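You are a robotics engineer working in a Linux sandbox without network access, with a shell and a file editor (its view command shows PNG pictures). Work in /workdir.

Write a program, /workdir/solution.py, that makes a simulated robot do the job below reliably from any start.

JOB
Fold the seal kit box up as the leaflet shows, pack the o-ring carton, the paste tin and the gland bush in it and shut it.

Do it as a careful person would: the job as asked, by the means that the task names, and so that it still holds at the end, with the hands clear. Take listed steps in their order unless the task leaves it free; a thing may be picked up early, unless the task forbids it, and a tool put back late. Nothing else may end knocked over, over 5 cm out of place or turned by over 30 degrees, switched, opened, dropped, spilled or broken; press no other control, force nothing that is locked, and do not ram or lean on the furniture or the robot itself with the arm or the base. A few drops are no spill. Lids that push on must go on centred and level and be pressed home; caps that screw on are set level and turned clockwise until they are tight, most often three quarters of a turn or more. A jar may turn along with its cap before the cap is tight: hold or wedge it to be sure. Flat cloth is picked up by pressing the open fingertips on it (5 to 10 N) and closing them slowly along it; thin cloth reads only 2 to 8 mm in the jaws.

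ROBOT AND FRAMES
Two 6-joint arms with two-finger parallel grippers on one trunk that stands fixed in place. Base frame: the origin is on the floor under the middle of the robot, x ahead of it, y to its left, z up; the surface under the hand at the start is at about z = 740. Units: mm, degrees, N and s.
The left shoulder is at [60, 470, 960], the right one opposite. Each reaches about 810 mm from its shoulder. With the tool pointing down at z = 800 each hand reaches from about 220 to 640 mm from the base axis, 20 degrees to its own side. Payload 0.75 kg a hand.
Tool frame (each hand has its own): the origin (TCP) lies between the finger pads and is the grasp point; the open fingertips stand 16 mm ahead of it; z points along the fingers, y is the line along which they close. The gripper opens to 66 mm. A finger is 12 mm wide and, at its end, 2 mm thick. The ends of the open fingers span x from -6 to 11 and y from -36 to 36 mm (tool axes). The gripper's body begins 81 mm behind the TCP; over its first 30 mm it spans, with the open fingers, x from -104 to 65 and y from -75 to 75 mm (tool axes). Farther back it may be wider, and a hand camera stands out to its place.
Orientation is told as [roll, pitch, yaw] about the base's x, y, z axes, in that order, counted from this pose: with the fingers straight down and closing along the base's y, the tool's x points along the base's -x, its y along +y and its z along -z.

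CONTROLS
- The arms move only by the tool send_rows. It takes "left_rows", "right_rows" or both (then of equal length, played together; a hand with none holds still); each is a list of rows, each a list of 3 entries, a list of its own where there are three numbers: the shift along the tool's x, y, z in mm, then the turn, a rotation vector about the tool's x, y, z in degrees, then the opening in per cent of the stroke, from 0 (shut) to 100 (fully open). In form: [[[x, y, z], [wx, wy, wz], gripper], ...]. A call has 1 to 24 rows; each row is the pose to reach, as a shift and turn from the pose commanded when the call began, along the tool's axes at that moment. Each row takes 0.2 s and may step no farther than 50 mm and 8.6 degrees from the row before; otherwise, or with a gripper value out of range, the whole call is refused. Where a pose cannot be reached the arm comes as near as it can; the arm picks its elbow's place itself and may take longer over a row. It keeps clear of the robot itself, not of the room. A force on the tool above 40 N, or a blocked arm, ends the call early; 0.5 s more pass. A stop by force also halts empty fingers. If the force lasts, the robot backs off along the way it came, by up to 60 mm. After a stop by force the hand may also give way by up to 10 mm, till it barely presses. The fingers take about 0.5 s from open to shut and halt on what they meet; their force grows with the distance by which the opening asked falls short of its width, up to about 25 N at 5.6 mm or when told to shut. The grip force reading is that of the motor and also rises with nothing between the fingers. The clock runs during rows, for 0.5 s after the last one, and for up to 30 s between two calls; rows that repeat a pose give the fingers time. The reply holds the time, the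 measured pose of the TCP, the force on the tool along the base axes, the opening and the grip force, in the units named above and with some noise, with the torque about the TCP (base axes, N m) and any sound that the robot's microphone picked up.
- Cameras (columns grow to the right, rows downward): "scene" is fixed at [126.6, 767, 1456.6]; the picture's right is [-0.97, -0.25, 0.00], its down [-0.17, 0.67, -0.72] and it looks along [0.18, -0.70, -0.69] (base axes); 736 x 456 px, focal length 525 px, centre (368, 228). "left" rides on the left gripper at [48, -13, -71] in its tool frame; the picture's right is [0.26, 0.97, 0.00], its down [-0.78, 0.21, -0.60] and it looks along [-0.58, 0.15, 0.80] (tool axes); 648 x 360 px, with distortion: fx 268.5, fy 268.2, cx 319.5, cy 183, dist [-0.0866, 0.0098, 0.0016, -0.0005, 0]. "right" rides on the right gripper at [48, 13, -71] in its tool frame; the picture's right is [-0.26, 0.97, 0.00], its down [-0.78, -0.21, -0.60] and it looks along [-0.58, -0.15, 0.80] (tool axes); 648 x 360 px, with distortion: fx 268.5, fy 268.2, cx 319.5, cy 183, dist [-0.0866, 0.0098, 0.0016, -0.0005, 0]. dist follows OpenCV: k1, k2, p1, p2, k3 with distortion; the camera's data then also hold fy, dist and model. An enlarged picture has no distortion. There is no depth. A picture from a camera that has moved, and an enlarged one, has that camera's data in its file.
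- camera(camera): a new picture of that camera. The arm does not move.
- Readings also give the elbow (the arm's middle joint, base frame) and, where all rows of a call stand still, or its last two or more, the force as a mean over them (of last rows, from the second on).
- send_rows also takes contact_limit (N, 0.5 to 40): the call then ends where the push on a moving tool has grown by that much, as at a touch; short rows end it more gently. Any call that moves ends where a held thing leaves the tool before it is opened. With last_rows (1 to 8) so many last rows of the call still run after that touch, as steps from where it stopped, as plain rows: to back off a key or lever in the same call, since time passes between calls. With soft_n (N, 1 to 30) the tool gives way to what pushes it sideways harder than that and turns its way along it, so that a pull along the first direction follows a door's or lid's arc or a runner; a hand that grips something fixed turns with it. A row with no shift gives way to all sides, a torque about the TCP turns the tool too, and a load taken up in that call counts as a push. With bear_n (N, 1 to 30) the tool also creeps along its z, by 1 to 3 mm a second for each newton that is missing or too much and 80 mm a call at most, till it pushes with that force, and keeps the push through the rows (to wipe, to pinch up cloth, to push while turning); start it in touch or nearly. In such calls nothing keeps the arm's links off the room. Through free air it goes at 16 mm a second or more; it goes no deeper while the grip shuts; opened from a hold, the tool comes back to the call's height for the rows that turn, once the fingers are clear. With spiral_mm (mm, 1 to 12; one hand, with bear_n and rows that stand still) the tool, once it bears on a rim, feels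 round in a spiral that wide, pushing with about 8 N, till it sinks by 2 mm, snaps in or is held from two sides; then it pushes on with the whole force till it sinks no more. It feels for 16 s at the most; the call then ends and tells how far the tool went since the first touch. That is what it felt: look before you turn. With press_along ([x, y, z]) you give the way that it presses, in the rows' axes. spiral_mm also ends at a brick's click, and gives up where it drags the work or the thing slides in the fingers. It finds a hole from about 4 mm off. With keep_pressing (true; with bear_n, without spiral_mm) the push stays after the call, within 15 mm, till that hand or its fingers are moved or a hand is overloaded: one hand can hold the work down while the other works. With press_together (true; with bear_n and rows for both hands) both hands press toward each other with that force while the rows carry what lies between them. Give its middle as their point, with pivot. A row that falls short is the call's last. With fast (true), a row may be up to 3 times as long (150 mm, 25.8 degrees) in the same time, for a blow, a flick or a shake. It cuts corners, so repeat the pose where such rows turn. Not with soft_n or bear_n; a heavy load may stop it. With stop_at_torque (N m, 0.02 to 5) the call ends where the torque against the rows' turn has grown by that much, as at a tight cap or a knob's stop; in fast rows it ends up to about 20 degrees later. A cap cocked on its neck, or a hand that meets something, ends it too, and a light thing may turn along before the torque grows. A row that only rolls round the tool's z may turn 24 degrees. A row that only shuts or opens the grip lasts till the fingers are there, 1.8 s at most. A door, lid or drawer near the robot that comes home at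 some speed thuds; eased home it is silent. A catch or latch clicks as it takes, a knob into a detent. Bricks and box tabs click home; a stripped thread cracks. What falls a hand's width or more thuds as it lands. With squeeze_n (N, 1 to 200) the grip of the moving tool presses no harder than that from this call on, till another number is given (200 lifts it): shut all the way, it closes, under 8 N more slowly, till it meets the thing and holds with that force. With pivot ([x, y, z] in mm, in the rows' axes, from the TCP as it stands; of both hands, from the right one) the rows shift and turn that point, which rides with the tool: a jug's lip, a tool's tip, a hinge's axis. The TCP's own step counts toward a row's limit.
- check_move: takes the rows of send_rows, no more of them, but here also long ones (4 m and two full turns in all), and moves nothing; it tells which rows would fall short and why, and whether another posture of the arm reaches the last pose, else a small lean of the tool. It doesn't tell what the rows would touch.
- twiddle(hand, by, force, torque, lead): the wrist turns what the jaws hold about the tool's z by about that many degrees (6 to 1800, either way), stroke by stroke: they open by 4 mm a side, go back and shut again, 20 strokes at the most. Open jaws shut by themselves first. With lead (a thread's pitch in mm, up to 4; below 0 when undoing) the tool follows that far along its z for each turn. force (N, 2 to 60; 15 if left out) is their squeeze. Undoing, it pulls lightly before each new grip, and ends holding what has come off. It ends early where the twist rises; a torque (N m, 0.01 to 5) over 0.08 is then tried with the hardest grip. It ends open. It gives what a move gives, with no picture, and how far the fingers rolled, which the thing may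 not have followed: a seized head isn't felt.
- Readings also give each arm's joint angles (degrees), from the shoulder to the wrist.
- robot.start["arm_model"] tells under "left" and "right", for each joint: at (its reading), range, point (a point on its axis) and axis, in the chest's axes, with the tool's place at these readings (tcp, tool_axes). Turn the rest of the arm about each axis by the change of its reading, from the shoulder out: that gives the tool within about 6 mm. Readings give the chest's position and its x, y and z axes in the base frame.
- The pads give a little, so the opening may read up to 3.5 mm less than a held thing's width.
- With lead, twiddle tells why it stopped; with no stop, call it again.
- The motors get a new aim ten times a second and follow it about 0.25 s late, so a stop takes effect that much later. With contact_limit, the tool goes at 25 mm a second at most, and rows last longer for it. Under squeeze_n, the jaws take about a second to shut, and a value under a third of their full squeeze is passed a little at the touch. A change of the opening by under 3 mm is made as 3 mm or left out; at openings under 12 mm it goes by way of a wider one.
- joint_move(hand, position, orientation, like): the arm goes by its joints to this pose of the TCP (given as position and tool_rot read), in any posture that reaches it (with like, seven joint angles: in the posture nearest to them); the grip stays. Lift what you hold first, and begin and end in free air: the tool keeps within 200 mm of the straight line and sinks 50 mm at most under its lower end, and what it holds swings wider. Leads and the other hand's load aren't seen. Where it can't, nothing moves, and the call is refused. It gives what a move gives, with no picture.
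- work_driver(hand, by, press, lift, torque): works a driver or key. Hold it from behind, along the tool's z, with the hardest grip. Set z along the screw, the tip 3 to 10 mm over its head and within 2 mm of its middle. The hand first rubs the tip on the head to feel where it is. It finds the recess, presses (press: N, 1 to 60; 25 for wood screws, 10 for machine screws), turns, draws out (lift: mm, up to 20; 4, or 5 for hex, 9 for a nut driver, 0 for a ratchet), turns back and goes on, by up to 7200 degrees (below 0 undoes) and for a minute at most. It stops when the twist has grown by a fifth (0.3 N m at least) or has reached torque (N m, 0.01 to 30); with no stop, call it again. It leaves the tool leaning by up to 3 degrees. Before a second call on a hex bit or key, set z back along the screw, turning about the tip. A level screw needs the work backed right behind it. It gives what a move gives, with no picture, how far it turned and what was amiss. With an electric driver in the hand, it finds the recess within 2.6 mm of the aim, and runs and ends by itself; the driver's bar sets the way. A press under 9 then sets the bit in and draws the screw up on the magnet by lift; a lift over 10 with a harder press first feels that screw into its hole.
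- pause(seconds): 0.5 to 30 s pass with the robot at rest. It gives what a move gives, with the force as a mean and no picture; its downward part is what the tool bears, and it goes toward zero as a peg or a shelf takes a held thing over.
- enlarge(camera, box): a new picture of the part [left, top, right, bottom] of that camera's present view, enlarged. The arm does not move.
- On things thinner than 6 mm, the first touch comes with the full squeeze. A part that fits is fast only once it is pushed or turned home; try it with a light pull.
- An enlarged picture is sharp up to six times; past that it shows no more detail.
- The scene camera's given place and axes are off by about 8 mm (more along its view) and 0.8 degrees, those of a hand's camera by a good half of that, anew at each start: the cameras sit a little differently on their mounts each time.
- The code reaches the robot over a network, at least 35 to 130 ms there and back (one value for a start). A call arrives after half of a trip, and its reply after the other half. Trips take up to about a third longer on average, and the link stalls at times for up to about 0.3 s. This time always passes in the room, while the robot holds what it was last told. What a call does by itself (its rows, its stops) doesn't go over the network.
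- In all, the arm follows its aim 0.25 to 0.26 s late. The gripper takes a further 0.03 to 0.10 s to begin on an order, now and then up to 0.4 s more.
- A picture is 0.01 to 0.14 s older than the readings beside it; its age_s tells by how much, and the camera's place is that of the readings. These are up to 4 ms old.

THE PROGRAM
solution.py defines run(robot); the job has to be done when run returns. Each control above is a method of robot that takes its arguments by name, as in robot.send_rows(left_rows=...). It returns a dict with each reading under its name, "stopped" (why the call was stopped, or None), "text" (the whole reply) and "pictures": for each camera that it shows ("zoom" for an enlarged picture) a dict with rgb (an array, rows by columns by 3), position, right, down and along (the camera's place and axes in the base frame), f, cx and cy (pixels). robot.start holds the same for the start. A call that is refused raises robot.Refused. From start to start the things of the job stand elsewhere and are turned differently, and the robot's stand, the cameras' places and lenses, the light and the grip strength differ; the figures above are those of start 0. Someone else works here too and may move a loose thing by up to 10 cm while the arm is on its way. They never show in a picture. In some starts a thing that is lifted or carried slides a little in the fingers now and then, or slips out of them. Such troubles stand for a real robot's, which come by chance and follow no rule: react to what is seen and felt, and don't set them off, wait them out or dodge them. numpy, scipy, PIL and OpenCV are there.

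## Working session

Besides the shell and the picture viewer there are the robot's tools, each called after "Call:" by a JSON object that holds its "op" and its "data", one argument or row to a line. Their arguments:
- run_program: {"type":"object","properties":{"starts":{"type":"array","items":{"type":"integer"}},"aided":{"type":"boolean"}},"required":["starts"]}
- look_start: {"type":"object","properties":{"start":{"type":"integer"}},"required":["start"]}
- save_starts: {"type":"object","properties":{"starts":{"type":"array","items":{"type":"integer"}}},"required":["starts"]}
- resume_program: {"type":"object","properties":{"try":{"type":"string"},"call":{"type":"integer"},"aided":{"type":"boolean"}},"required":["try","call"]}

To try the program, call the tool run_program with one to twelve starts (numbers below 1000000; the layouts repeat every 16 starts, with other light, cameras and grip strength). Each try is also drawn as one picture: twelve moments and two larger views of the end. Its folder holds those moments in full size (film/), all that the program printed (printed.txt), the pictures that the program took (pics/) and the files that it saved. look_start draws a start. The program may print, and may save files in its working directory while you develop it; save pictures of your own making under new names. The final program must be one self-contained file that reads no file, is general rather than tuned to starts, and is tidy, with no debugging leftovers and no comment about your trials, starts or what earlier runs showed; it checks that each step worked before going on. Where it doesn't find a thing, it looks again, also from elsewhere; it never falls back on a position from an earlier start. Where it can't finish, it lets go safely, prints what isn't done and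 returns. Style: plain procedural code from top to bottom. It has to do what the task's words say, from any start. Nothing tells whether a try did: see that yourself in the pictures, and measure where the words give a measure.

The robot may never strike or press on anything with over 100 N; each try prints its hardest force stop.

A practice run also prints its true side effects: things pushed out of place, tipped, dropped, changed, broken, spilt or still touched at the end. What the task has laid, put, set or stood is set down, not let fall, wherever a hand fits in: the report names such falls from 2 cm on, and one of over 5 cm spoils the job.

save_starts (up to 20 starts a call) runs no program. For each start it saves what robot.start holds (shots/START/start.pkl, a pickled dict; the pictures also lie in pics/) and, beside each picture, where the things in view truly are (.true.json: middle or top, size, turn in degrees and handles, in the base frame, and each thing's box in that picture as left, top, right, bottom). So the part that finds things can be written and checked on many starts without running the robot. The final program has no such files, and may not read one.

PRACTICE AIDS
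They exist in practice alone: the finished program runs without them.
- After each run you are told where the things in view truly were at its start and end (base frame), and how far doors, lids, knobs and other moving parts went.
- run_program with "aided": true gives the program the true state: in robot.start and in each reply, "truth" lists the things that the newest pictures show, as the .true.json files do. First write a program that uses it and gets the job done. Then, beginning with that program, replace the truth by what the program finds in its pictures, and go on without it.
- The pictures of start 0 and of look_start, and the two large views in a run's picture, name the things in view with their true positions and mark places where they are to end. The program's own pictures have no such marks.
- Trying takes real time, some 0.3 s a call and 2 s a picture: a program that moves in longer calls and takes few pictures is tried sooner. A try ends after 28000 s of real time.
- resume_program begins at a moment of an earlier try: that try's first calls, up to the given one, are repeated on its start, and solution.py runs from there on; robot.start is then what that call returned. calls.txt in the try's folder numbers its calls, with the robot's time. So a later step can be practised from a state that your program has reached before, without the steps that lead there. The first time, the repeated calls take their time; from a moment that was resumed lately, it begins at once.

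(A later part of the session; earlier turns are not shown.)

```bash
cd /workdir; cat dev/b_room.py; cat dev/z_dev.py; cat dev/mk.py; cat dev/x38.py
```

```text
# ---------------------------------------------------------------- keeping clear

def block(lo, hi, T=np.eye(4), spacing=30.0):
    """A cuboid: the inverse of its pose, its half sizes and points along its edges."""
    lo, hi = np.minimum(lo, hi).astype(float), np.maximum(lo, hi).astype(float)
    ticks = [np.linspace(a, b, int(np.ceil((b - a) / spacing)) + 1) for a, b in zip(lo, hi)]
    grid = np.stack(np.meshgrid(*ticks), -1).reshape(-1, 3)
    edge = ((grid == lo) | (grid == hi)).sum(1) >= 2
    return inv(T @ pose((lo + hi) / 2))[None], (hi - lo)[None] / 2, tf(T, grid[edge])


def join(*shapes):
    return tuple(np.concatenate(part) for part in zip(*shapes))


def moved(T, shape):
    return shape[0] @ inv(T), shape[1], tf(T, shape[2])


def distance(points, shape):
    """Least distance of the points from the shape; below zero if one lies inside."""
    d = np.abs(points @ shape[0][:, :3, :3].transpose(0, 2, 1) + shape[0][:, None, :3, 3]) - shape[1][:, None]
    deepest = np.maximum(np.maximum(d[..., 0], d[..., 1]), d[..., 2]).min()
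    d = np.maximum(d, 0)
    return deepest if deepest < 0 else np.sqrt(np.einsum("ijk,ijk->ij", d, d).min())


def gap(a, b):
    return min(distance(a[2], b), distance(b[2], a))


PALM = join(block([-20, -77, -100], [28, 77, -73]), block([-33, -33, -135], [33, 33, -100]),
            block([-107, -27, -141], [-33, 27, -103]), block([28, -25, -92], [70, 25, -70]),
            block([-42, -42, -240], [42, 42, -135], spacing=55))
FINGER = join(block([-24, 0, -73], [32, 27, -40]), block([-13, 0, -40], [22, 20, -15]),
              block([-5, 0, -15], [14, 11, 3]), block([-1, 0, 3], [10, 5, 16]))
FOREARM = block([30, -38, -38], [300, 38, 38], spacing=45)
PLATFORM = block([-300, -700, 700], [170, 700, 833], spacing=2000)
UNSEEN_FIXTURES = [(block([0, -300, 0], [300, 600, 330], pose([450, 0, TABLE], ry(20)), 2000), 25),
                   (block([330, -700, TABLE], [650, -180, 900], spacing=2000), 25),
                   (block([0, -700, 700], [900, 700, 780], spacing=2000), 25)]


def fingers(width):
    return moved(pose([0, width / 2, 0]), FINGER), moved(pose([9, -width / 2, 0], rz(180)), FINGER)


def hand_shape(width):
    return join(PALM, *fingers(width))


def arm_shape(h, q, hand):
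    T, points, axes = chain(h, q)
    along = unit(points[3] - points[2])
    forearm = pose(points[2], np.column_stack([along, axes[2], np.cross(along, axes[2])]))
    return join(moved(T, hand), moved(forearm, FOREARM))


def other_arm(h):
    o = OTHER[h]
    return arm_shape(o, S[o]["aim"], hand_shape(S[o]["width"]))


def joint_room(h, q):
    """Degrees left to the nearest end of a joint, to a straight wrist or to a straight elbow."""
    q = q - S[h]["offset"]
    return min((q - LIMITS[:, 0]).min(), (LIMITS[:, 1] - q).min(), q[4] - 10, q[2] - 18)


def room(h, q, hand, things=(), spare=0):
    """Millimetres by which an arm keeps clear of the robot, the furniture and other things, beyond a margin."""
    arm = arm_shape(h, q, hand)
    as_read = tf(fk(h, q - S[h]["offset"]), hand[2])
    least = min(distance(as_read, PLATFORM) - 8, distance(arm[2], PLATFORM) - 5, *(gap(arm, s) - m for s, m in S["fixtures"]))
    return min(least - spare, arm[2][:len(PALM[2]), 2].min() - TABLE - 10, *(gap(arm, s) - m for s, m in things))


def postures(h, poses, width, things=(), spare=None):
    """Joint angles for a run of poses; None if one is out of reach or not clear."""
    qs, spare = [ik(h, T) for T in poses], S["spare"] if spare is None else spare
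    if any(q is None or joint_room(h, q) < 3 + spare for q in qs) or any(np.abs(a - b).max() > 120 for a, b in zip(qs, qs[1:])):
        return None
    hand = hand_shape(width)
    return qs if all(room(h, q, hand, things, spare) >= 0 for q in qs) else None


def route(h, goal, hand, things):
    """Postures by which the arm gets to the goal without touching anything."""
    start = S[h]["aim"]
    ends = [min(0.0, room(h, q, hand, things)) - 1.5 for q in (start, goal)]

    def free(a, b):
        n = int(np.abs((b - a) * [8, 8, 7, 3, 4, 2]).max() / 14) + 2
        least = min(ends[0] if a is start else 0, ends[1] if b is goal else 0)
        order = sorted(np.arange(1, n) / n, key=lambda s: (s * 4) % 1)
        return all(room(h, a + (b - a) * s, hand, things) >= least for s in order)

    def ways_out(q):
        T = fk(h, q)
        toward = unit(np.r_[[60, -470 * SIDE[h]] - T[:2, 3], 0])
        shifts = [d * v for d in (35, 70, 120, 180) for v in ([0, 0, 1.0], -T[:3, 2], [0, 0, 1] + 0.6 * toward) @ np.eye(3)]
        found = [ik(h, pose(shift) @ T) for shift in shifts]
        return [w for w in found if w is not None and joint_room(h, w) > 2 and room(h, w, hand, things) >= 0]

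    if free(start, goal):
        return [goal]
    outs = [start] + [w for w in ways_out(start) if free(start, w)]
    ins = [goal] + [w for w in ways_out(goal) if free(w, goal)]
    for _, a, b in sorted(((i + j, a, b) for i, a in enumerate(outs) for j, b in enumerate(ins)), key=lambda t: t[0])[1:]:
        if free(a, b):
            return [w for w in (a, b) if w is not start and w is not goal] + [goal]
    rng = np.random.default_rng(0)
    for _ in range(150):
        a, b = outs[rng.integers(len(outs))], ins[rng.integers(len(ins))]
        via = (a + b) / 2 + [0, -15, -15, 0, 0, 0] + rng.normal(0, [15, 15, 20, 20, 20, 30])
        if joint_room(h, via) > 2 and room(h, via, hand, things) >= 0 and free(a, via) and free(via, b):
            return [w for w in (a, via, b) if w is not start and w is not goal] + [goal]
    raise Failed(f"the {h} hand finds no free way")


def go(h, goal, grip=None, things=None):
    """Move an arm through free air to a posture."""
    grip = S[h]["grip"] if grip is None else grip
    things = surroundings(h) if things is None else things
    way = route(h, goal, hand_shape(max(S[h]["width"], grip * 0.66)), things)
    S[h]["trim"] = NONE
    if not play({h: swing(h, way, grip) + [(goal, grip, NONE)] * 2}):
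        raise Failed(f"the {h} hand met something on its way")
    if S[h]["unsure"]:
        arm = S[h]
        arm.update(told=fk(h, arm["q"] - sag(h, arm["q"]) + FRICTION * arm["drag"]), aim=arm["q"] + arm["offset"], unsure=False)
        play({h: swing(h, [goal])})
import pickle, copy, base64, faulthandler, sys, os
np.set_printoptions(precision=1, suppress=True, linewidth=170)
_print = print
def note(*a):
    with open("notes.txt", "a") as f: _print(*a, file=f)
print = note
class Dev:
    """Wraps the robot: numbers the calls, keeps the replies, and saves checkpoints."""
    def __init__(s, robot, n0=0, limit=900):
        faulthandler.dump_traceback_later(limit, exit=True, file=sys.__stderr__)
        s.r, s.n, s.start, s.Refused, s.last, s.marks, s.truth = robot, n0, robot.start, robot.Refused, robot.start, {}, {}
        s.note(robot.start); s.log = []
    def note(s, r):
        s.fresh = {t["name"].replace("seal kit box ", ""): t for t in r.get("truth", [])}; s.truth.update(s.fresh)
    def __getattr__(s, k):
        f = getattr(s.r, k)
        def g(**kw):
            r = f(**kw); s.n += 1; s.last = r; s.note(r)
            if k == "send_rows":
                for h in HANDS:
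                    if h + "_rows" in kw: s.log.append(dict(n=s.n, h=h, told=S[h]["told"].copy(), rows=kw[h + "_rows"], T=read_pose(h, r), j=r[h + "_joint angles"], F=r[h + "_contact_force"], M=r[h + "_torque"], stopped=r["stopped"], aim=S[h]["aim"], drag=S[h]["drag"]))
            for line in r["text"].split("\n"):
                if any(w in line for w in ("sound", "click", "thud", "hear")): print("  SOUND", s.n, line)
            return r
        return g
def mark(name):
    d = S["robot"]; d.marks[name] = (d.n, copy.deepcopy({k: v for k, v in S.items() if k != "robot"}))
    pickle.dump(d.marks, open("marks.pkl", "wb")); pickle.dump(d.log, open("log.pkl", "wb")); print("MARK", name, "call", d.n, "t", d.last.get("t"))
def restore(robot, limit=900):
    n, st = pickle.loads(base64.b64decode(STATE)); S.update(st); S["robot"] = Dev(robot, n, limit)
    for h in HANDS: S[h].setdefault("trim", NONE); S[h].setdefault("unsure", False)
SHORT = {"left side": "near", "right side": "far", "left front ear": "nearF", "right front ear": "farF", "left back ear": "nearB", "right back ear": "farB", "front wall": "front", "wall top": "top", "inner wall": "inner", "back wall": "back", "lid": "lid", "lid flap": "flap", "left lid wing": "nearW", "right lid wing": "farW"}
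def tr():
    f = S["robot"].fresh; b = f.get("seal kit box")
    return " ".join(f"{SHORT[k]}={t['now']:.1f}" for k, t in sorted(f.items()) if k in SHORT and abs(t["now"]) > 0.5) + (f" box {b['centre']} {b['yaw']} t{b['tilt']}" if b else "")
def true_box():
    b = S["robot"].truth["seal kit box"]; return pose([b["centre"][0], b["centre"][1], TABLE], rz(b["yaw"]))
def show(h, tag="", tip=(4.5, 0, 16)):
    B = inv(S["box"]); a, m = tf(B @ aimed(h), tip), tf(B @ here(h), tip)
    print(f"#{S['robot'].n}", tag, h[0], "at", m, "err", m - a, "F", B[:3, :3] @ S[h]["force"], "w", S[h]["width"], "|", tr())
def snap(size=300): pass
def snap2(size=300):
    sc = S["robot"].start["pictures"].get("scene") or S["scene"]
    d = tf(S["box"], [0, 30, 40]) - sc["position"]; z = d @ sc["along"]
    x, y = sc["f"] * (d @ sc["right"]) / z + sc["cx"], sc["f"] * (d @ sc["down"]) / z + sc["cy"]
    w = size * sc["f"] / z; hh = w * 0.62
    x, y = np.clip(x, w, 736 - w), np.clip(y, hh, 456 - hh)
    S["robot"].enlarge(camera="scene", box=[int(x - w), int(y - hh), int(x + w), int(y + hh)]); print("  snap", S["robot"].n, tr())
LONG = {"left side": "near", "right side": "far", "left front ear": "near front ear", "right front ear": "far front ear", "left back ear": "near back ear", "right back ear": "far back ear", "front wall": "front", "wall top": "top", "inner wall": "inner", "back wall": "back", "lid": "lid", "lid flap": "flap", "left lid wing": "near wing", "right lid wing": "far wing"}
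def true_state(t, angles):
    """Box pose and angles from a truth dict, in the calibrated frame."""
    angles = dict(angles, **{n: t[k]["now"] for k, n in LONG.items() if k in t})
    P = panel_poses(np.eye(4), angles); a, b = [], []
    for k, n in LONG.items():
        if k in t and "ear" not in n and "wing" not in n: a.append(tf(P[n], [*PANELS[n][1], 1.5])); b.append(t[k]["pivot"])
    if "seal kit box" in t: a.append([0, 0, 1.5]); b.append(t["seal kit box"]["centre"])
    if len(a) < 2: return None, angles
    a, b = np.array(a), np.array(b)
    tilt = t["seal kit box"]["tilt"] if "seal kit box" in t else floor_tilt()
    R = np.eye(4) if tilt < 4 else rocked(np.eye(4), tilt)
    a = tf(R, a)[:, :2]; b = b[:, :2]; A, B = a - a.mean(0), b - b.mean(0)
    yaw = np.degrees(np.arctan2((A[:, 0] * B[:, 1] - A[:, 1] * B[:, 0]).sum(), (A * B).sum()))
    return S.get("M", np.eye(4)) @ pose([*(b.mean(0) - rz(yaw)[:2, :2] @ a.mean(0)), 740], rz(yaw)) @ R, angles
def tie():
    b = S["robot"].truth["seal kit box"]; S["M"] = S["box"] @ inv(pose([*b["centre"][:2], 740], rz(b["yaw"])))
def where(): return f"box {S['box'][:3, 3]} {yaw_of(S['box']):.1f} tilt {floor_tilt():.1f}"
def note_truth(key):
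    t = S.pop("seen", {}); S["looks"] = S.get("looks", 0) + 1
    line = f"look {S['looks']} {key} call {S['robot'].n} t {S['robot'].last.get('t')} clear {S['clearness']:.2f} {where()} " + " ".join(f"{SHORT[k]}={S['angles'][n]:.0f}" for k, n in LONG.items() if abs(S["angles"][n]) > 1.5)
    box, angles = true_state(t, S["angles"]) if t else (None, None)
    if box is not None:
        d = inv(rocked(box, -np.degrees(np.arctan2(-box[2, 1], box[2, 2])))) @ footing()
        line += f" || OFF {d[0, 3]:.1f} {d[1, 3]:.1f} {yaw_of(d):.1f} " + " ".join(f"{SHORT[k]}:{S['angles'][n]:.0f}/{angles[n]:.0f}" for k, n in LONG.items() if abs(S["angles"][n] - angles[n]) > 3)
    pickle.dump(dict(box=box, angles=angles, truth=t, key=key, est=(S["box"], S["angles"]), n=S["robot"].n), open(f"look_{S['looks']:03d}.pkl", "wb"))
    note(line); S["robot"].marks[f"look{S['looks']}"] = (S["robot"].n, copy.deepcopy({k: v for k, v in S.items() if k != "robot"}))
_look = look
def look(key, *others):
    S["seen"] = {}; S["tag"] = (S.get("looks", 0) + 1, key); S["guesses"] = copy.deepcopy([(S["box"], S["angles"]), *others])
    try: _look(key, *others)
    finally: S["tag"] = None

_take_picture = take_picture
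def take_picture(h, *a):
    v = _take_picture(h, *a); d = S["robot"]; S.setdefault("seen", {}).update(d.fresh)
    rec = {k: x for k, x in v.items() if k not in ("rgb", "free")}
    rec.update(png=cv2.imencode(".png", v["rgb"])[1], width=S[h]["width"], n=d.n, truth=d.fresh, tag=S.get("tag"), state={k: copy.deepcopy(S[k]) for k in ("box", "angles", "items", "left", "right", "M", "guesses") if k in S})
    pickle.dump(rec, open(f"view_{d.n:04d}.pkl", "wb"))
    return v
def steps(first, last=99):
    import traceback
    try:
        for _, step in STEPS[first:last]:
            reason = do_step(step)
            if reason: note("END", reason); _print("NOT DONE", step.__name__, reason); mark("end"); return
            if step is find_blank and S["robot"].truth: tie()
            mark(step.__name__)
        withdraw(); _print("DONE")
    except Exception: note("END", traceback.format_exc()[-900:]); _print("CRASH"); mark("end")
"""mk.py exp.py [run_dir mark]: builds solution.py from the parts, with an optional saved state; mk.py final: without dev lines."""
import sys, glob, pickle, base64, re
src = "".join(open(f).read() for f in sorted(glob.glob("/workdir/dev/[a-y]_*.py")))
if sys.argv[1] == "final":
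    src = "".join(l for l in src.splitlines(True) if not re.match(r"\s*(note|note_truth|show|mark)\(", l))
else:
    src += open("/workdir/dev/z_dev.py").read()
    if len(sys.argv) > 2:
        m = pickle.load(open(glob.glob(f"/workdir/runs/{sys.argv[2]}*/marks.pkl")[0], "rb"))[sys.argv[3]]
        src += f"STATE = {base64.b64encode(pickle.dumps(m))!r}\n"; print("resume call", m[0])
    src += open(sys.argv[1]).read()
compile(src, "solution.py", "exec")
open("/workdir/solution.py", "w").write(src)
def run(robot):
    begin(Dev(robot, 0, 3000)); steps(0)
```

```bash
cd /workdir; cat dev/c_box.py dev/e_hold.py dev/f_fold.py
```

```text
# ---------------------------------------------------------------- the box
# Its frame: the middle of the floor's under side; x (u) away from the robot, y (v) toward the lid.

def both_halves(half):
    return half + [(-u, v) for u, v in half[::-1]]


def make_panels():
    """For each panel: the panel that it hangs on, a point and the axis of its crease, and its outline."""
    panels = {"floor": (None, (0, 0), (1, 0), both_halves([(86.5, -81.5), (86.5, 81.6)])),
              "front": ("floor", (0, -81.5), (-1, 0), both_halves([(88.4, -132.5), (88.4, -85), (86.5, -81.5)])),
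              "top": ("front", (0, -132.5), (-1, 0), both_halves([(83.8, -139.4), (84, -132.5)])),
              "inner": ("top", (0, -139.4), (-1, 0), both_halves([(29.5, -190.6), (33, -193.7), (63, -193.7), (66, -190.6), (80.2, -190.6), (83.8, -139.4)])),
              "back": ("floor", (0, 81.6), (1, 0), both_halves([(86.3, 81.6), (86.3, 132.4)])),
              "lid": ("back", (0, 132.4), (1, 0), both_halves([(82.3, 132.4), (82.3, 286)])),
              "flap": ("lid", (0, 286), (1, 0), both_halves([(76.9, 286), (65.4, 328.8)]))}
    for name, s in (("far", 1), ("near", -1)):
        for key, parent, point, axis, outline in (
                (name, "floor", (86.5 * s, 0), (0, -s), [(86.5, -79.5), (137.5, -79.5), (137.5, 79.5), (86.5, 79.5)]),
                (name + " front ear", name, (0, -78.3), (-1, 0), [(89.7, -140), (125.2, -140), (135.6, -119.5), (135.6, -78.3), (89.7, -78.3)]),
                (name + " back ear", name, (0, 78.3), (1, 0), [(89.7, 78.3), (135.5, 78.3), (135.5, 116.5), (125.2, 136.6), (89.7, 136.6)]),
                (name + " wing", "lid", (81.6 * s, 0), (0, -s),
                 [(81.6, 139.4), (91, 141), (98.6, 146.2), (107, 155), (115, 168), (124.6, 186.4), (124.6, 262.2), (81.6, 280)])):
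            panels[key] = (parent, point, axis, [(s * u, v) for u, v in outline[::s]])
    return panels


PANELS = make_panels()
STRIP = ("front", "top", "inner")
FRONT_EARS = ("far front ear", "near front ear")
LOCKED = (*STRIP, *FRONT_EARS, "far", "near")       # the panels that the rolled front wall holds square
CARD = 3.0
ITEMS = {"o-ring carton": (70, 50, 20), "paste tin": (47, 47, 19), "gland bush": (42, 42, 20)}
SLABS = {k: block([*np.min(p[3], 0), 0], [*np.max(p[3], 0), CARD]) for k, p in PANELS.items()}


def panel_poses(box, angles):
    poses = {None: box}
    for key, (parent, point, axis, _) in PANELS.items():
        R, p = rv(np.r_[axis, 0] * angles.get(key, 0.0)), np.r_[point, CARD / 2]
        poses[key] = poses[parent] @ pose(p - R @ p, R)
    return poses


def box_shape(without=(), standing=False):
    """The box as it stands now; with standing, only the panels that rise from the table."""
    poses = panel_poses(S["box"], S["angles"])
    slabs = [moved(poses[k], SLABS[k]) for k in PANELS if not k.startswith(tuple(without))]
    slabs = [s for s in slabs if not standing or s[2][:, 2].max() > TABLE + 12]
    return [join(*slabs)] if slabs else []


def rocked(box, angle):
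    """Pose of the floor after it has been turned up about the back wall's crease."""
    return box @ inv(panel_poses(np.eye(4), {"back": angle})["back"])


def floor_tilt():
    return np.degrees(np.arctan2(-S["box"][2, 1], S["box"][2, 2]))


def footing():
    """Where the floor lies, or would lie if the tray were let down."""
    return rocked(S["box"], -floor_tilt())


def is_rolled(angles):
    """Whether the front wall stands with its inner wall rolled over the ears."""
    return angles["front"] > 80 and angles["top"] + angles["inner"] > 165


def in_tray(T):
    return (np.abs(tf(inv(S["box"]), T[:3, 3])[:2]) < 80).all() and is_rolled(S["angles"])


def shift_box(box):
    """Take the box, with what lies in it, to be at another pose."""
    S["items"] = {name: box @ inv(S["box"]) @ T if in_tray(T) else T for name, T in S["items"].items()}
    S["box"] = box


def item_shape(name):
    x, y, z = np.array(ITEMS[name]) / [2, 2, 1]
    if x != y:
        return block([-x, -y, 0], [x, y, z], spacing=12)
    return join(*(block([-0.93 * x, -0.39 * y, 0], [0.93 * x, 0.39 * y, z], pose(NONE, rz(a))) for a in (0, 45, 90, 135)))


ITEM_SHAPES = {name: item_shape(name) for name in ITEMS}


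def item_shapes(without=None, loose=False):
    """The things to pack; with loose, only those outside the tray."""
    shapes = [moved(T, ITEM_SHAPES[name]) for name, T in S["items"].items() if name != without and not (loose and in_tray(T))]
    return [join(*shapes)] if shapes else []


def surroundings(h):
    """All that a hand has to keep clear of on its way, with a margin for each."""
    return [(other_arm(h), 20)] + [(s, 10) for s in box_shape() + item_shapes()]


def neighbours(without=()):
    """All that a hand has to keep clear of while it works on some panels."""
    return [(s, 2) for s in box_shape(without, True)] + [(s, 4) for s in item_shapes()]


# ---------------------------------------------------------------- fingertips

TIP = np.array([4.5, 0, 17.0])
PARKED = {"left": np.array([20, -12, 100, 0, 92, 20.0]), "right": np.array([20, -12, 100, 0, 92, 20.0])}


def tip_at(point, R):
    return pose(point - R @ TIP, R)


def raised(T, by):
    return pose(UP * by) @ T


def homeward(h, point):
    """Bearing from a point to a hand's shoulder."""
    return np.degrees(np.arctan2(-470 * SIDE[h] - point[1], 60 - point[0]))


def swept(h, qs, width):
    hand = hand_shape(width)
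    return [(arm_shape(h, q, hand), 12) for q in qs]


def plan_holder(h, spots, things):
    """Postures above and on the card, for holding it down on the table with both fingertips."""
    things = [(s, 3) for s in box_shape(standing=True) + item_shapes()] + things
    for tilt in (20, 30, 38):
        for spot in spots:
            point = tf(S["box"], [*spot, CARD + 1.3 + 5 * sin(tilt)])
            for swing in (0, 25, -25, 50, -50):
                for roll in (0, 180):
                    T = tip_at(point, lean(homeward(h, point) + swing, tilt, roll))
                    qs = postures(h, [T, T @ pose([0, 0, -35])], 40, things)
                    if qs:
                        return qs[::-1]
    return None


def hold_down(h, qs, force=22.0):
    go(h, qs[0], 40 / 0.66)
    settle(h)
    rows = through(h, [fk(h, qs[1])], step=8)
    play({h: rows + [(qs[1], S[h]["grip"], -UP * f) for f in np.linspace(3, force, 4)]})


def lift_off(h):
    T = aimed(h)
    play({h: [(S[h]["aim"], S[h]["grip"], S[h]["push"] * k) for k in (0.6, 0.2)] + through(h, [T @ pose([0, 0, -35])])})


def park(h):
    """Take a hand out of the other one's way."""
    if np.abs(S[h]["aim"] - PARKED[h]).max() > 1:
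        go(h, PARKED[h])


# ---------------------------------------------------------------- folding a flap with one hand

# For each flap: its width, and places along its crease where the fingers can take it.
FLAPS = {"far": (51, (10, 35, -15, 60, -40, -62)), "near": (51, (10, 35, -15, 60, -40, -62)),
         "far wing": (43, (222, 202, 246)), "near wing": (43, (222, 202, 246)),
         "flap": (42.8, (0, 25, -25, 48, -48)), "inner": (51.2, (0, -18, 18, -73, 73))}
KEEPS = 0.6         # share of its deepest fold that a crease keeps after it has been held there
SKIN = 2.3          # height over a surface at which a fingertip's model point lies when the finger touches


def crease_frame(key, spot):
    """On the table under a crease; x points along the flat flap, z up."""
    parent, point, axis, _ = PANELS[key]
    base = panel_poses(S["box"], S["angles"])["lid"] if parent == "lid" else S["box"]
    return base @ pose([*(point + np.abs(axis) * spot), 0], rz(np.degrees(np.arctan2(axis[0], -axis[1]))))


def jaw(K, point, tilt, hold, finger, width, depth=0.0):
    """Pose astride a crease, tilted inward, with the outer (1) or inner (-1) pad at a point, depth over its tip."""
    side, cant = hold
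    R = ry(-tilt) @ rx(cant) @ lean(0, 0, 90 * side)
    low = 4.5 + 4.5 * np.clip(cant / 12, -1, 1) * -side
    return K @ pose(point - R @ [low, finger * side * width / 2, 16 - depth], R)


def pad_push(T, force, hold, finger, width):
    """The push of one fingertip, as a force and a torque between the two."""
    return np.r_[force, np.cross(T[:3, :3] @ [0, finger * hold[0] * width / 2, 0], force) / 1000]


def choose_hold(key, poses, width, suits=lambda h, K, qs: True):
    """The first hand, place and way of holding with which all the poses are in reach and clear."""
    yielding = (key, *FRONT_EARS) if key == "inner" else (key,)
    things = neighbours(yielding)
    for cant in (0, 14, -14, 26, -26):
        for h in HANDS:
            for spot in FLAPS[key][1]:
                K = crease_frame(key, spot)
                for hold in ((1, cant), (-1, cant)):
                    qs = postures(h, poses(K, hold), width, things)
                    if qs and suits(h, K, qs):
                        return h, K, hold, qs
    return None


def on_bench(h, K, qs):
    """Whether the card can be pressed down at a place."""
    return K[0, 3] > 235 + S["spare"] and K[1, 3] < S["left end"] - 10 - S["spare"]


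def plan_stroke(key):
    width = FLAPS[key][0] + 10.5

    def poses(K, hold):
        return [jaw(K, [-3.5, 0, z], t, (hold[0], hold[1] * max(t, 0) / 45), -1, width)
                for z, t in ((32, -3), (5, -3), (5, 9), (5, 21), (5, 33), (5, 45), (36, 45))]
    return choose_hold(key, poses, width, on_bench)


def edge_stroke(key, slant):
    """Lift a flat flap: one fingertip holds the card down at the crease, the other takes the edge up by friction.

    Tells whether the edge stayed on the finger to the end, and the hand's slant for a next try."""
    h, K, hold, qs = with_room(lambda: plan_stroke(key))
    span = FLAPS[key][0] + 3.5
    wide, loose = span + 7, span - 16

    def row(tilt, width, opening, force, z=CARD + SKIN):
        inside = np.interp(tilt, [10, 25], [3.5, 0.5])
        T = jaw(K, [-inside, 0, z], tilt, (hold[0], hold[1] * max(tilt, 0) / 45), -1, width)
        return ik(h, T), opening / 0.66, pad_push(T, np.array([0, 0, -force]), hold, -1, width)

    park(OTHER[h])
    go(h, qs[0], wide / 0.66)
    play({h: [row(slant, wide, wide, 0, z) for z in (22, 13, 13)]})
    settle(h)
    play({h: [row(slant, wide, wide, f, z) for f, z in ((0, 9), (2, 5.3), (8, 5.3), (18, 5.3))]})
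    play({h: [row(slant, w, loose, 18) for w in np.linspace(wide, span, 5)] + [row(slant, span, loose, 18)] * 2}, squeeze_n=12)
    slid = span - S[h]["width"]
    skated = tf(inv(K) @ here(h), [4.5, hold[0] * S[h]["width"] / 2, 16])[0] < span - 12
    note("caught", S[h]["width"], "of", span, "slant", slant, "skated", skated, tr(), (inv(K) @ here(h))[:3, 3] - (inv(K) @ aimed(h))[:3, 3])
    if slid > 12:
        play({h: [row(slant, span, loose, f, z) for f, z in ((9, 5.3), (2, 5.3), (0, 9), (0, 20), (0, 32))]})
        return False, slant + (-0.8 if skated else 1.0)
    play({h: [row(t, np.interp(t, [10, 25], [span, span - 6]), loose, np.interp(t, [15, 35], [18, 10]))
              for t in np.linspace(slant, 45, 15)[1:]]}, squeeze_n=12)
    lifted, held = S[h]["width"] > loose + 3, max(S[h]["width"], span - 9)
    note(key, h, hold, "stroke: width", S[h]["width"], lifted, tr())
    play({h: [row(45, held + w, held + 9, 6) for w in (0, 2, 6, 9)] + [row(45, held + 9, held + 9, 0, z) for z in (9, 20, 36)]})
    return lifted, slant + 0.5 * (slid > 6)


def pinch_pose(K, key, hold, angle, tilt, depth, width):
    """Pose with the outer pad on the edge of a flap that stands at an angle."""
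    return jaw(K, ry(-angle) @ [FLAPS[key][0], 0, -1.5] + [0, 0, 1.5], tilt, hold, 1, width, depth)


def plan_pinch(key, turn_to=None, suits=on_bench):
    """How to get the fingers round a flap's edge, and, if asked, to turn it over from there."""
    angle = S["angles"][key]
    tilt = max(-9.0, angle - 90) if angle > 30 or turn_to else -9.0
    depth = min(14.0, (FLAPS[key][0] * sin(angle) - 3.5) / cos(tilt) - 1)
    slack = 3 + depth * np.tan(np.radians(90 - angle + tilt))

    def poses(K, hold):
        T = pinch_pose(K, key, hold, angle, tilt, depth, slack)
        turned = [pinch_pose(K, key, hold, a, a - 90, depth, 3) for a in np.linspace(85, turn_to or 85, 5)]
        return [T @ pose([0, 0, -30]), T] + (turned if turn_to else [])
    found = choose_hold(key, poses, slack + 16, suits)
    return found and (*found, tilt, depth, slack)


def pinch(key, plan):
    """Take a flap by its faces; as the fingers shut, it comes upright between them."""
    h, K, hold, qs, tilt, depth, slack = plan
    angle, T = S["angles"][key], fk(h, qs[1])
    park(OTHER[h])
    go(h, qs[0], (slack + 16) / 0.66)
    play({h: through(h, [T @ pose([0, 0, -depth - 6])], step=8)})
    settle(h)
    play({h: through(h, [T], step=6)})
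    rows = [(qs[1], max(0, slack - 4) / 0.66, NONE)] * 2
    for a in np.arange(angle + 7, 90 + tilt + 7, 7):
        a = min(a, 90 + tilt)
        width = 3 + depth * np.tan(np.radians(90 - a + tilt))
        T = pose([0, 0, 1.5]) @ pinch_pose(K, key, hold, a, tilt, depth, width)
        rows.append((ik(h, T), max(0, width - 10) / 0.66, NONE))
    play({h: rows + [(rows[-1][0], 0, NONE)] * 3}, squeeze_n=200)
    note(key, "pinch: width", S[h]["width"], "depth", round(depth), tr())
    return h, K, hold, 90 + tilt, depth


def let_go(h, opening=30.0, back=35.0):
    T = aimed(h)
    play({h: [(S[h]["aim"], opening / 0.66, NONE)] * 4 + through(h, [T @ pose([0, 0, -back])], opening / 0.66)})


def overfold(key, peak):
    """Turn a flap over in the fingers, press it on down till its crease sets, and ease it back."""
    start_crease(key)
    h, K, hold, angle, depth = pinch(key, with_room(lambda: plan_pinch(key, 133)))
    thin = min(S[h]["width"], 2.2)

    def turn(a, b):
        poses = [pose([0, 0, 1]) @ pinch_pose(K, key, hold, c, c - 90, depth, 3) for c in np.linspace(a, b, 10)[1:]]
        return [(ik(h, T), 0, NONE) for T in poses]

    def press(a, force):
        tilt = np.interp(a, [133, 147, 165], [43, 39, 33])
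        point = ry(-a) @ [FLAPS[key][0] - depth, 0, -1.5] + [0, 0, 1.5]
        return ik(h, jaw(K, point, tilt, hold, 1, 3 + depth * sin(a - 90 - tilt))), 0, -UP * force

    def short_at(force):
        play({h: [press(peak, force)] * 2}, squeeze_n=10)
        along = (inv(K) @ here(h))[:3, 2]
        short = peak - 90 - np.degrees(np.arctan2(along[0], -along[2]) + np.arctan2(S[h]["width"] - thin + 0.5, depth))
        note("pressed", round(force, 1), S[h]["width"], round(peak - short, 1), S[h]["force"], tr())
        return short

    if 0.8 < S[h]["width"] < 9:
        play({h: turn(angle, 133) + [press(135, 4), press(136, 7)]})
        enough = next((f for f in (10, 13, 16, 19, 22, 25) if short_at(f) < 1.5), 25)
        force = min(18, 0.85 * enough)
        for seconds in (1, 2.5, 2.5, 2.5, 2.5, 2.5):
            take_readings(S["robot"].pause(seconds=seconds))
            force = np.clip(force + np.clip(short_at(force) / 2, -3, 1), 2, min(18, enough))
        for row in (press(142, force / 2), press(137, 1), turn(134, 133)[-1]):
            play({h: [row] * 2})
        play({h: turn(133, 93)}, squeeze_n=200)
        S["angles"].update({k: -13.0 for k in family(key)}, **{key: KEEPS * peak})
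    let_go(h)


def start_crease(key):
    """Stroke a flat flap up till a finger can get under it."""
    slant = -2.8
    for _ in range(9):
        angle = sum(S["angles"][k] for k in (STRIP if key == "inner" else (key,)))
        if angle > 16.5:
            return
        lifted, slant = edge_stroke(key, slant)
        if not lifted and angle < 6 and key != "inner":
            slant = edge_stroke(key, slant)[1]
        look(key)
    raise Failed(f"the {key} panel does not come up")


def fold(key, bend, peak, least):
    """Bend a panel far past its place, if need be more than once, till it stays there by itself."""
    for attempt in range(5):
        short = least - 1.5 * max(0, attempt - 1) - S["angles"][key]
        if short <= 0:
            return
        if attempt < 4:
            peak = min(160, peak + 5 * (short < 8))
            bend(key, peak)
            look(key)
    raise Failed(f"the {key} panel does not stay up")


# ---------------------------------------------------------------- moving the box to where the hands can work

def slides(target, count):
    """The moves, step by step, that take the box to a new place on the bench."""
    start = footing()
    return [blend(start, target, (i + 1) / count) @ inv(start) for i in range(count)]


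def way_is_clear(target):
    """Whether the box can slide to a place without touching anything."""
    things = [(s, 14) for s in item_shapes(loose=True)] + S["fixtures"]
    whole = box_shape()[0]
    standing = whole[2][whole[2][:, 2] > TABLE + 12]

    def clear(M):
        return np.array([gap(moved(M, whole), s) - m for s, m in things] + [tf(M, whole[2])[:, 0].min() - 110, tf(M, standing)[:, 0].min(initial=999) - 185])
    moves, least = slides(target, 10), np.minimum(clear(np.eye(4)) - 1.5, 0)
    return (clear(moves[-1]) >= 0).all() and all((clear(M) >= least).all() for M in moves[:-1])


def plan_drag(target):
    """A wall by which a hand can take the box to a new place; if none stands yet, a spot to press on."""
    def goes_along(h, q, width):
        T, moves = fk(h, q), slides(target, 4)
        return postures(h, [M @ T for M in moves] + [moves[-1] @ T @ pose([0, 0, -35])], width, [(s, 4) for s in item_shapes(loose=True)])

    walls = [k for k in (("far wing", "near wing") if floor_tilt() > 5 else ()) + ("far", "near") if 72 < S["angles"][k] < 105]
    for key in walls:
        plan = plan_pinch(key, None, lambda h, K, qs: goes_along(h, qs[1], 30))
        if plan:
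            return key, plan
    for h in () if walls else HANDS:
        qs = plan_holder(h, [(0, 60), (-40, 60), (0, 20)], [])
        if qs and goes_along(h, qs[1], 40):
            return "floor", (h, qs)
    return None


def drag(target, key, plan):
    note("drag to", target[:2, 3], round(yaw_of(target)), "by", key, plan[0])
    h, (far, turn) = plan[0], apart(footing(), target)
    moves = slides(target, int(max(far / 10, turn / 3)) + 1)
    if key == "floor":
        park(OTHER[h])
        hold_down(*plan, 8)
        play({h: through(h, [M @ aimed(h) for M in moves], push=-8 * UP)})
        shift_box(moves[-1] @ S["box"])
        lift_off(h)
    else:
        pinch(key, plan)
        if 0.8 < S[h]["width"] < 9:
            play({h: through(h, [M @ raised(aimed(h), 1) for M in moves])})
            shift_box(moves[-1] @ S["box"])
        let_go(h)
    look(key)


def find_place(plan, wish, most):
    """The place nearest to the wished one to which the box can be dragged and at which a step can be planned."""
    start, now, tries = S["box"], footing(), 0
    grid = np.stack(np.meshgrid(np.arange(-150, 151, 15), np.arange(-220, 221, 20), np.arange(-42, 43, 6)), -1).reshape(-1, 3)
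    places = grid[np.linalg.norm(grid * [1, 1, 3], axis=1).argsort()] + wish
    for x, y, yaw in places[(np.abs(places - [370, 110, 5]) < [100, 170, 40]).all(1)]:
        target = pose([x, y, TABLE], rz(yaw))
        if tries < most and way_is_clear(target):
            tries, S["spare"] = tries + 1, 4
            shift_box(target @ inv(now) @ start)
            found = plan()
            shift_box(start)
            S["spare"] = 0
            found = found and plan_drag(target)
            if found:
                return target, *found
    return None


def with_room(plan, near=None, tries=250):
    """The plan for a step; first the box is moved, if there is no such plan where it lies or a better place is wished."""
    wish = S.pop("wish", None)
    for _ in range(8):
        found, now = plan(), footing()
        if found and wish is None:
            return found
        place = find_place(plan, wish or near or [*now[:2, 3], yaw_of(now)], tries)
        if found and (not place or (np.array(apart(now, place[0])) < [25, 6]).all()):
            return found
        if place:
            drag(*place)
        elif not put_aside():
            break
        wish = None
    raise Failed("there is no place on the bench where the hands can do the next step")
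```

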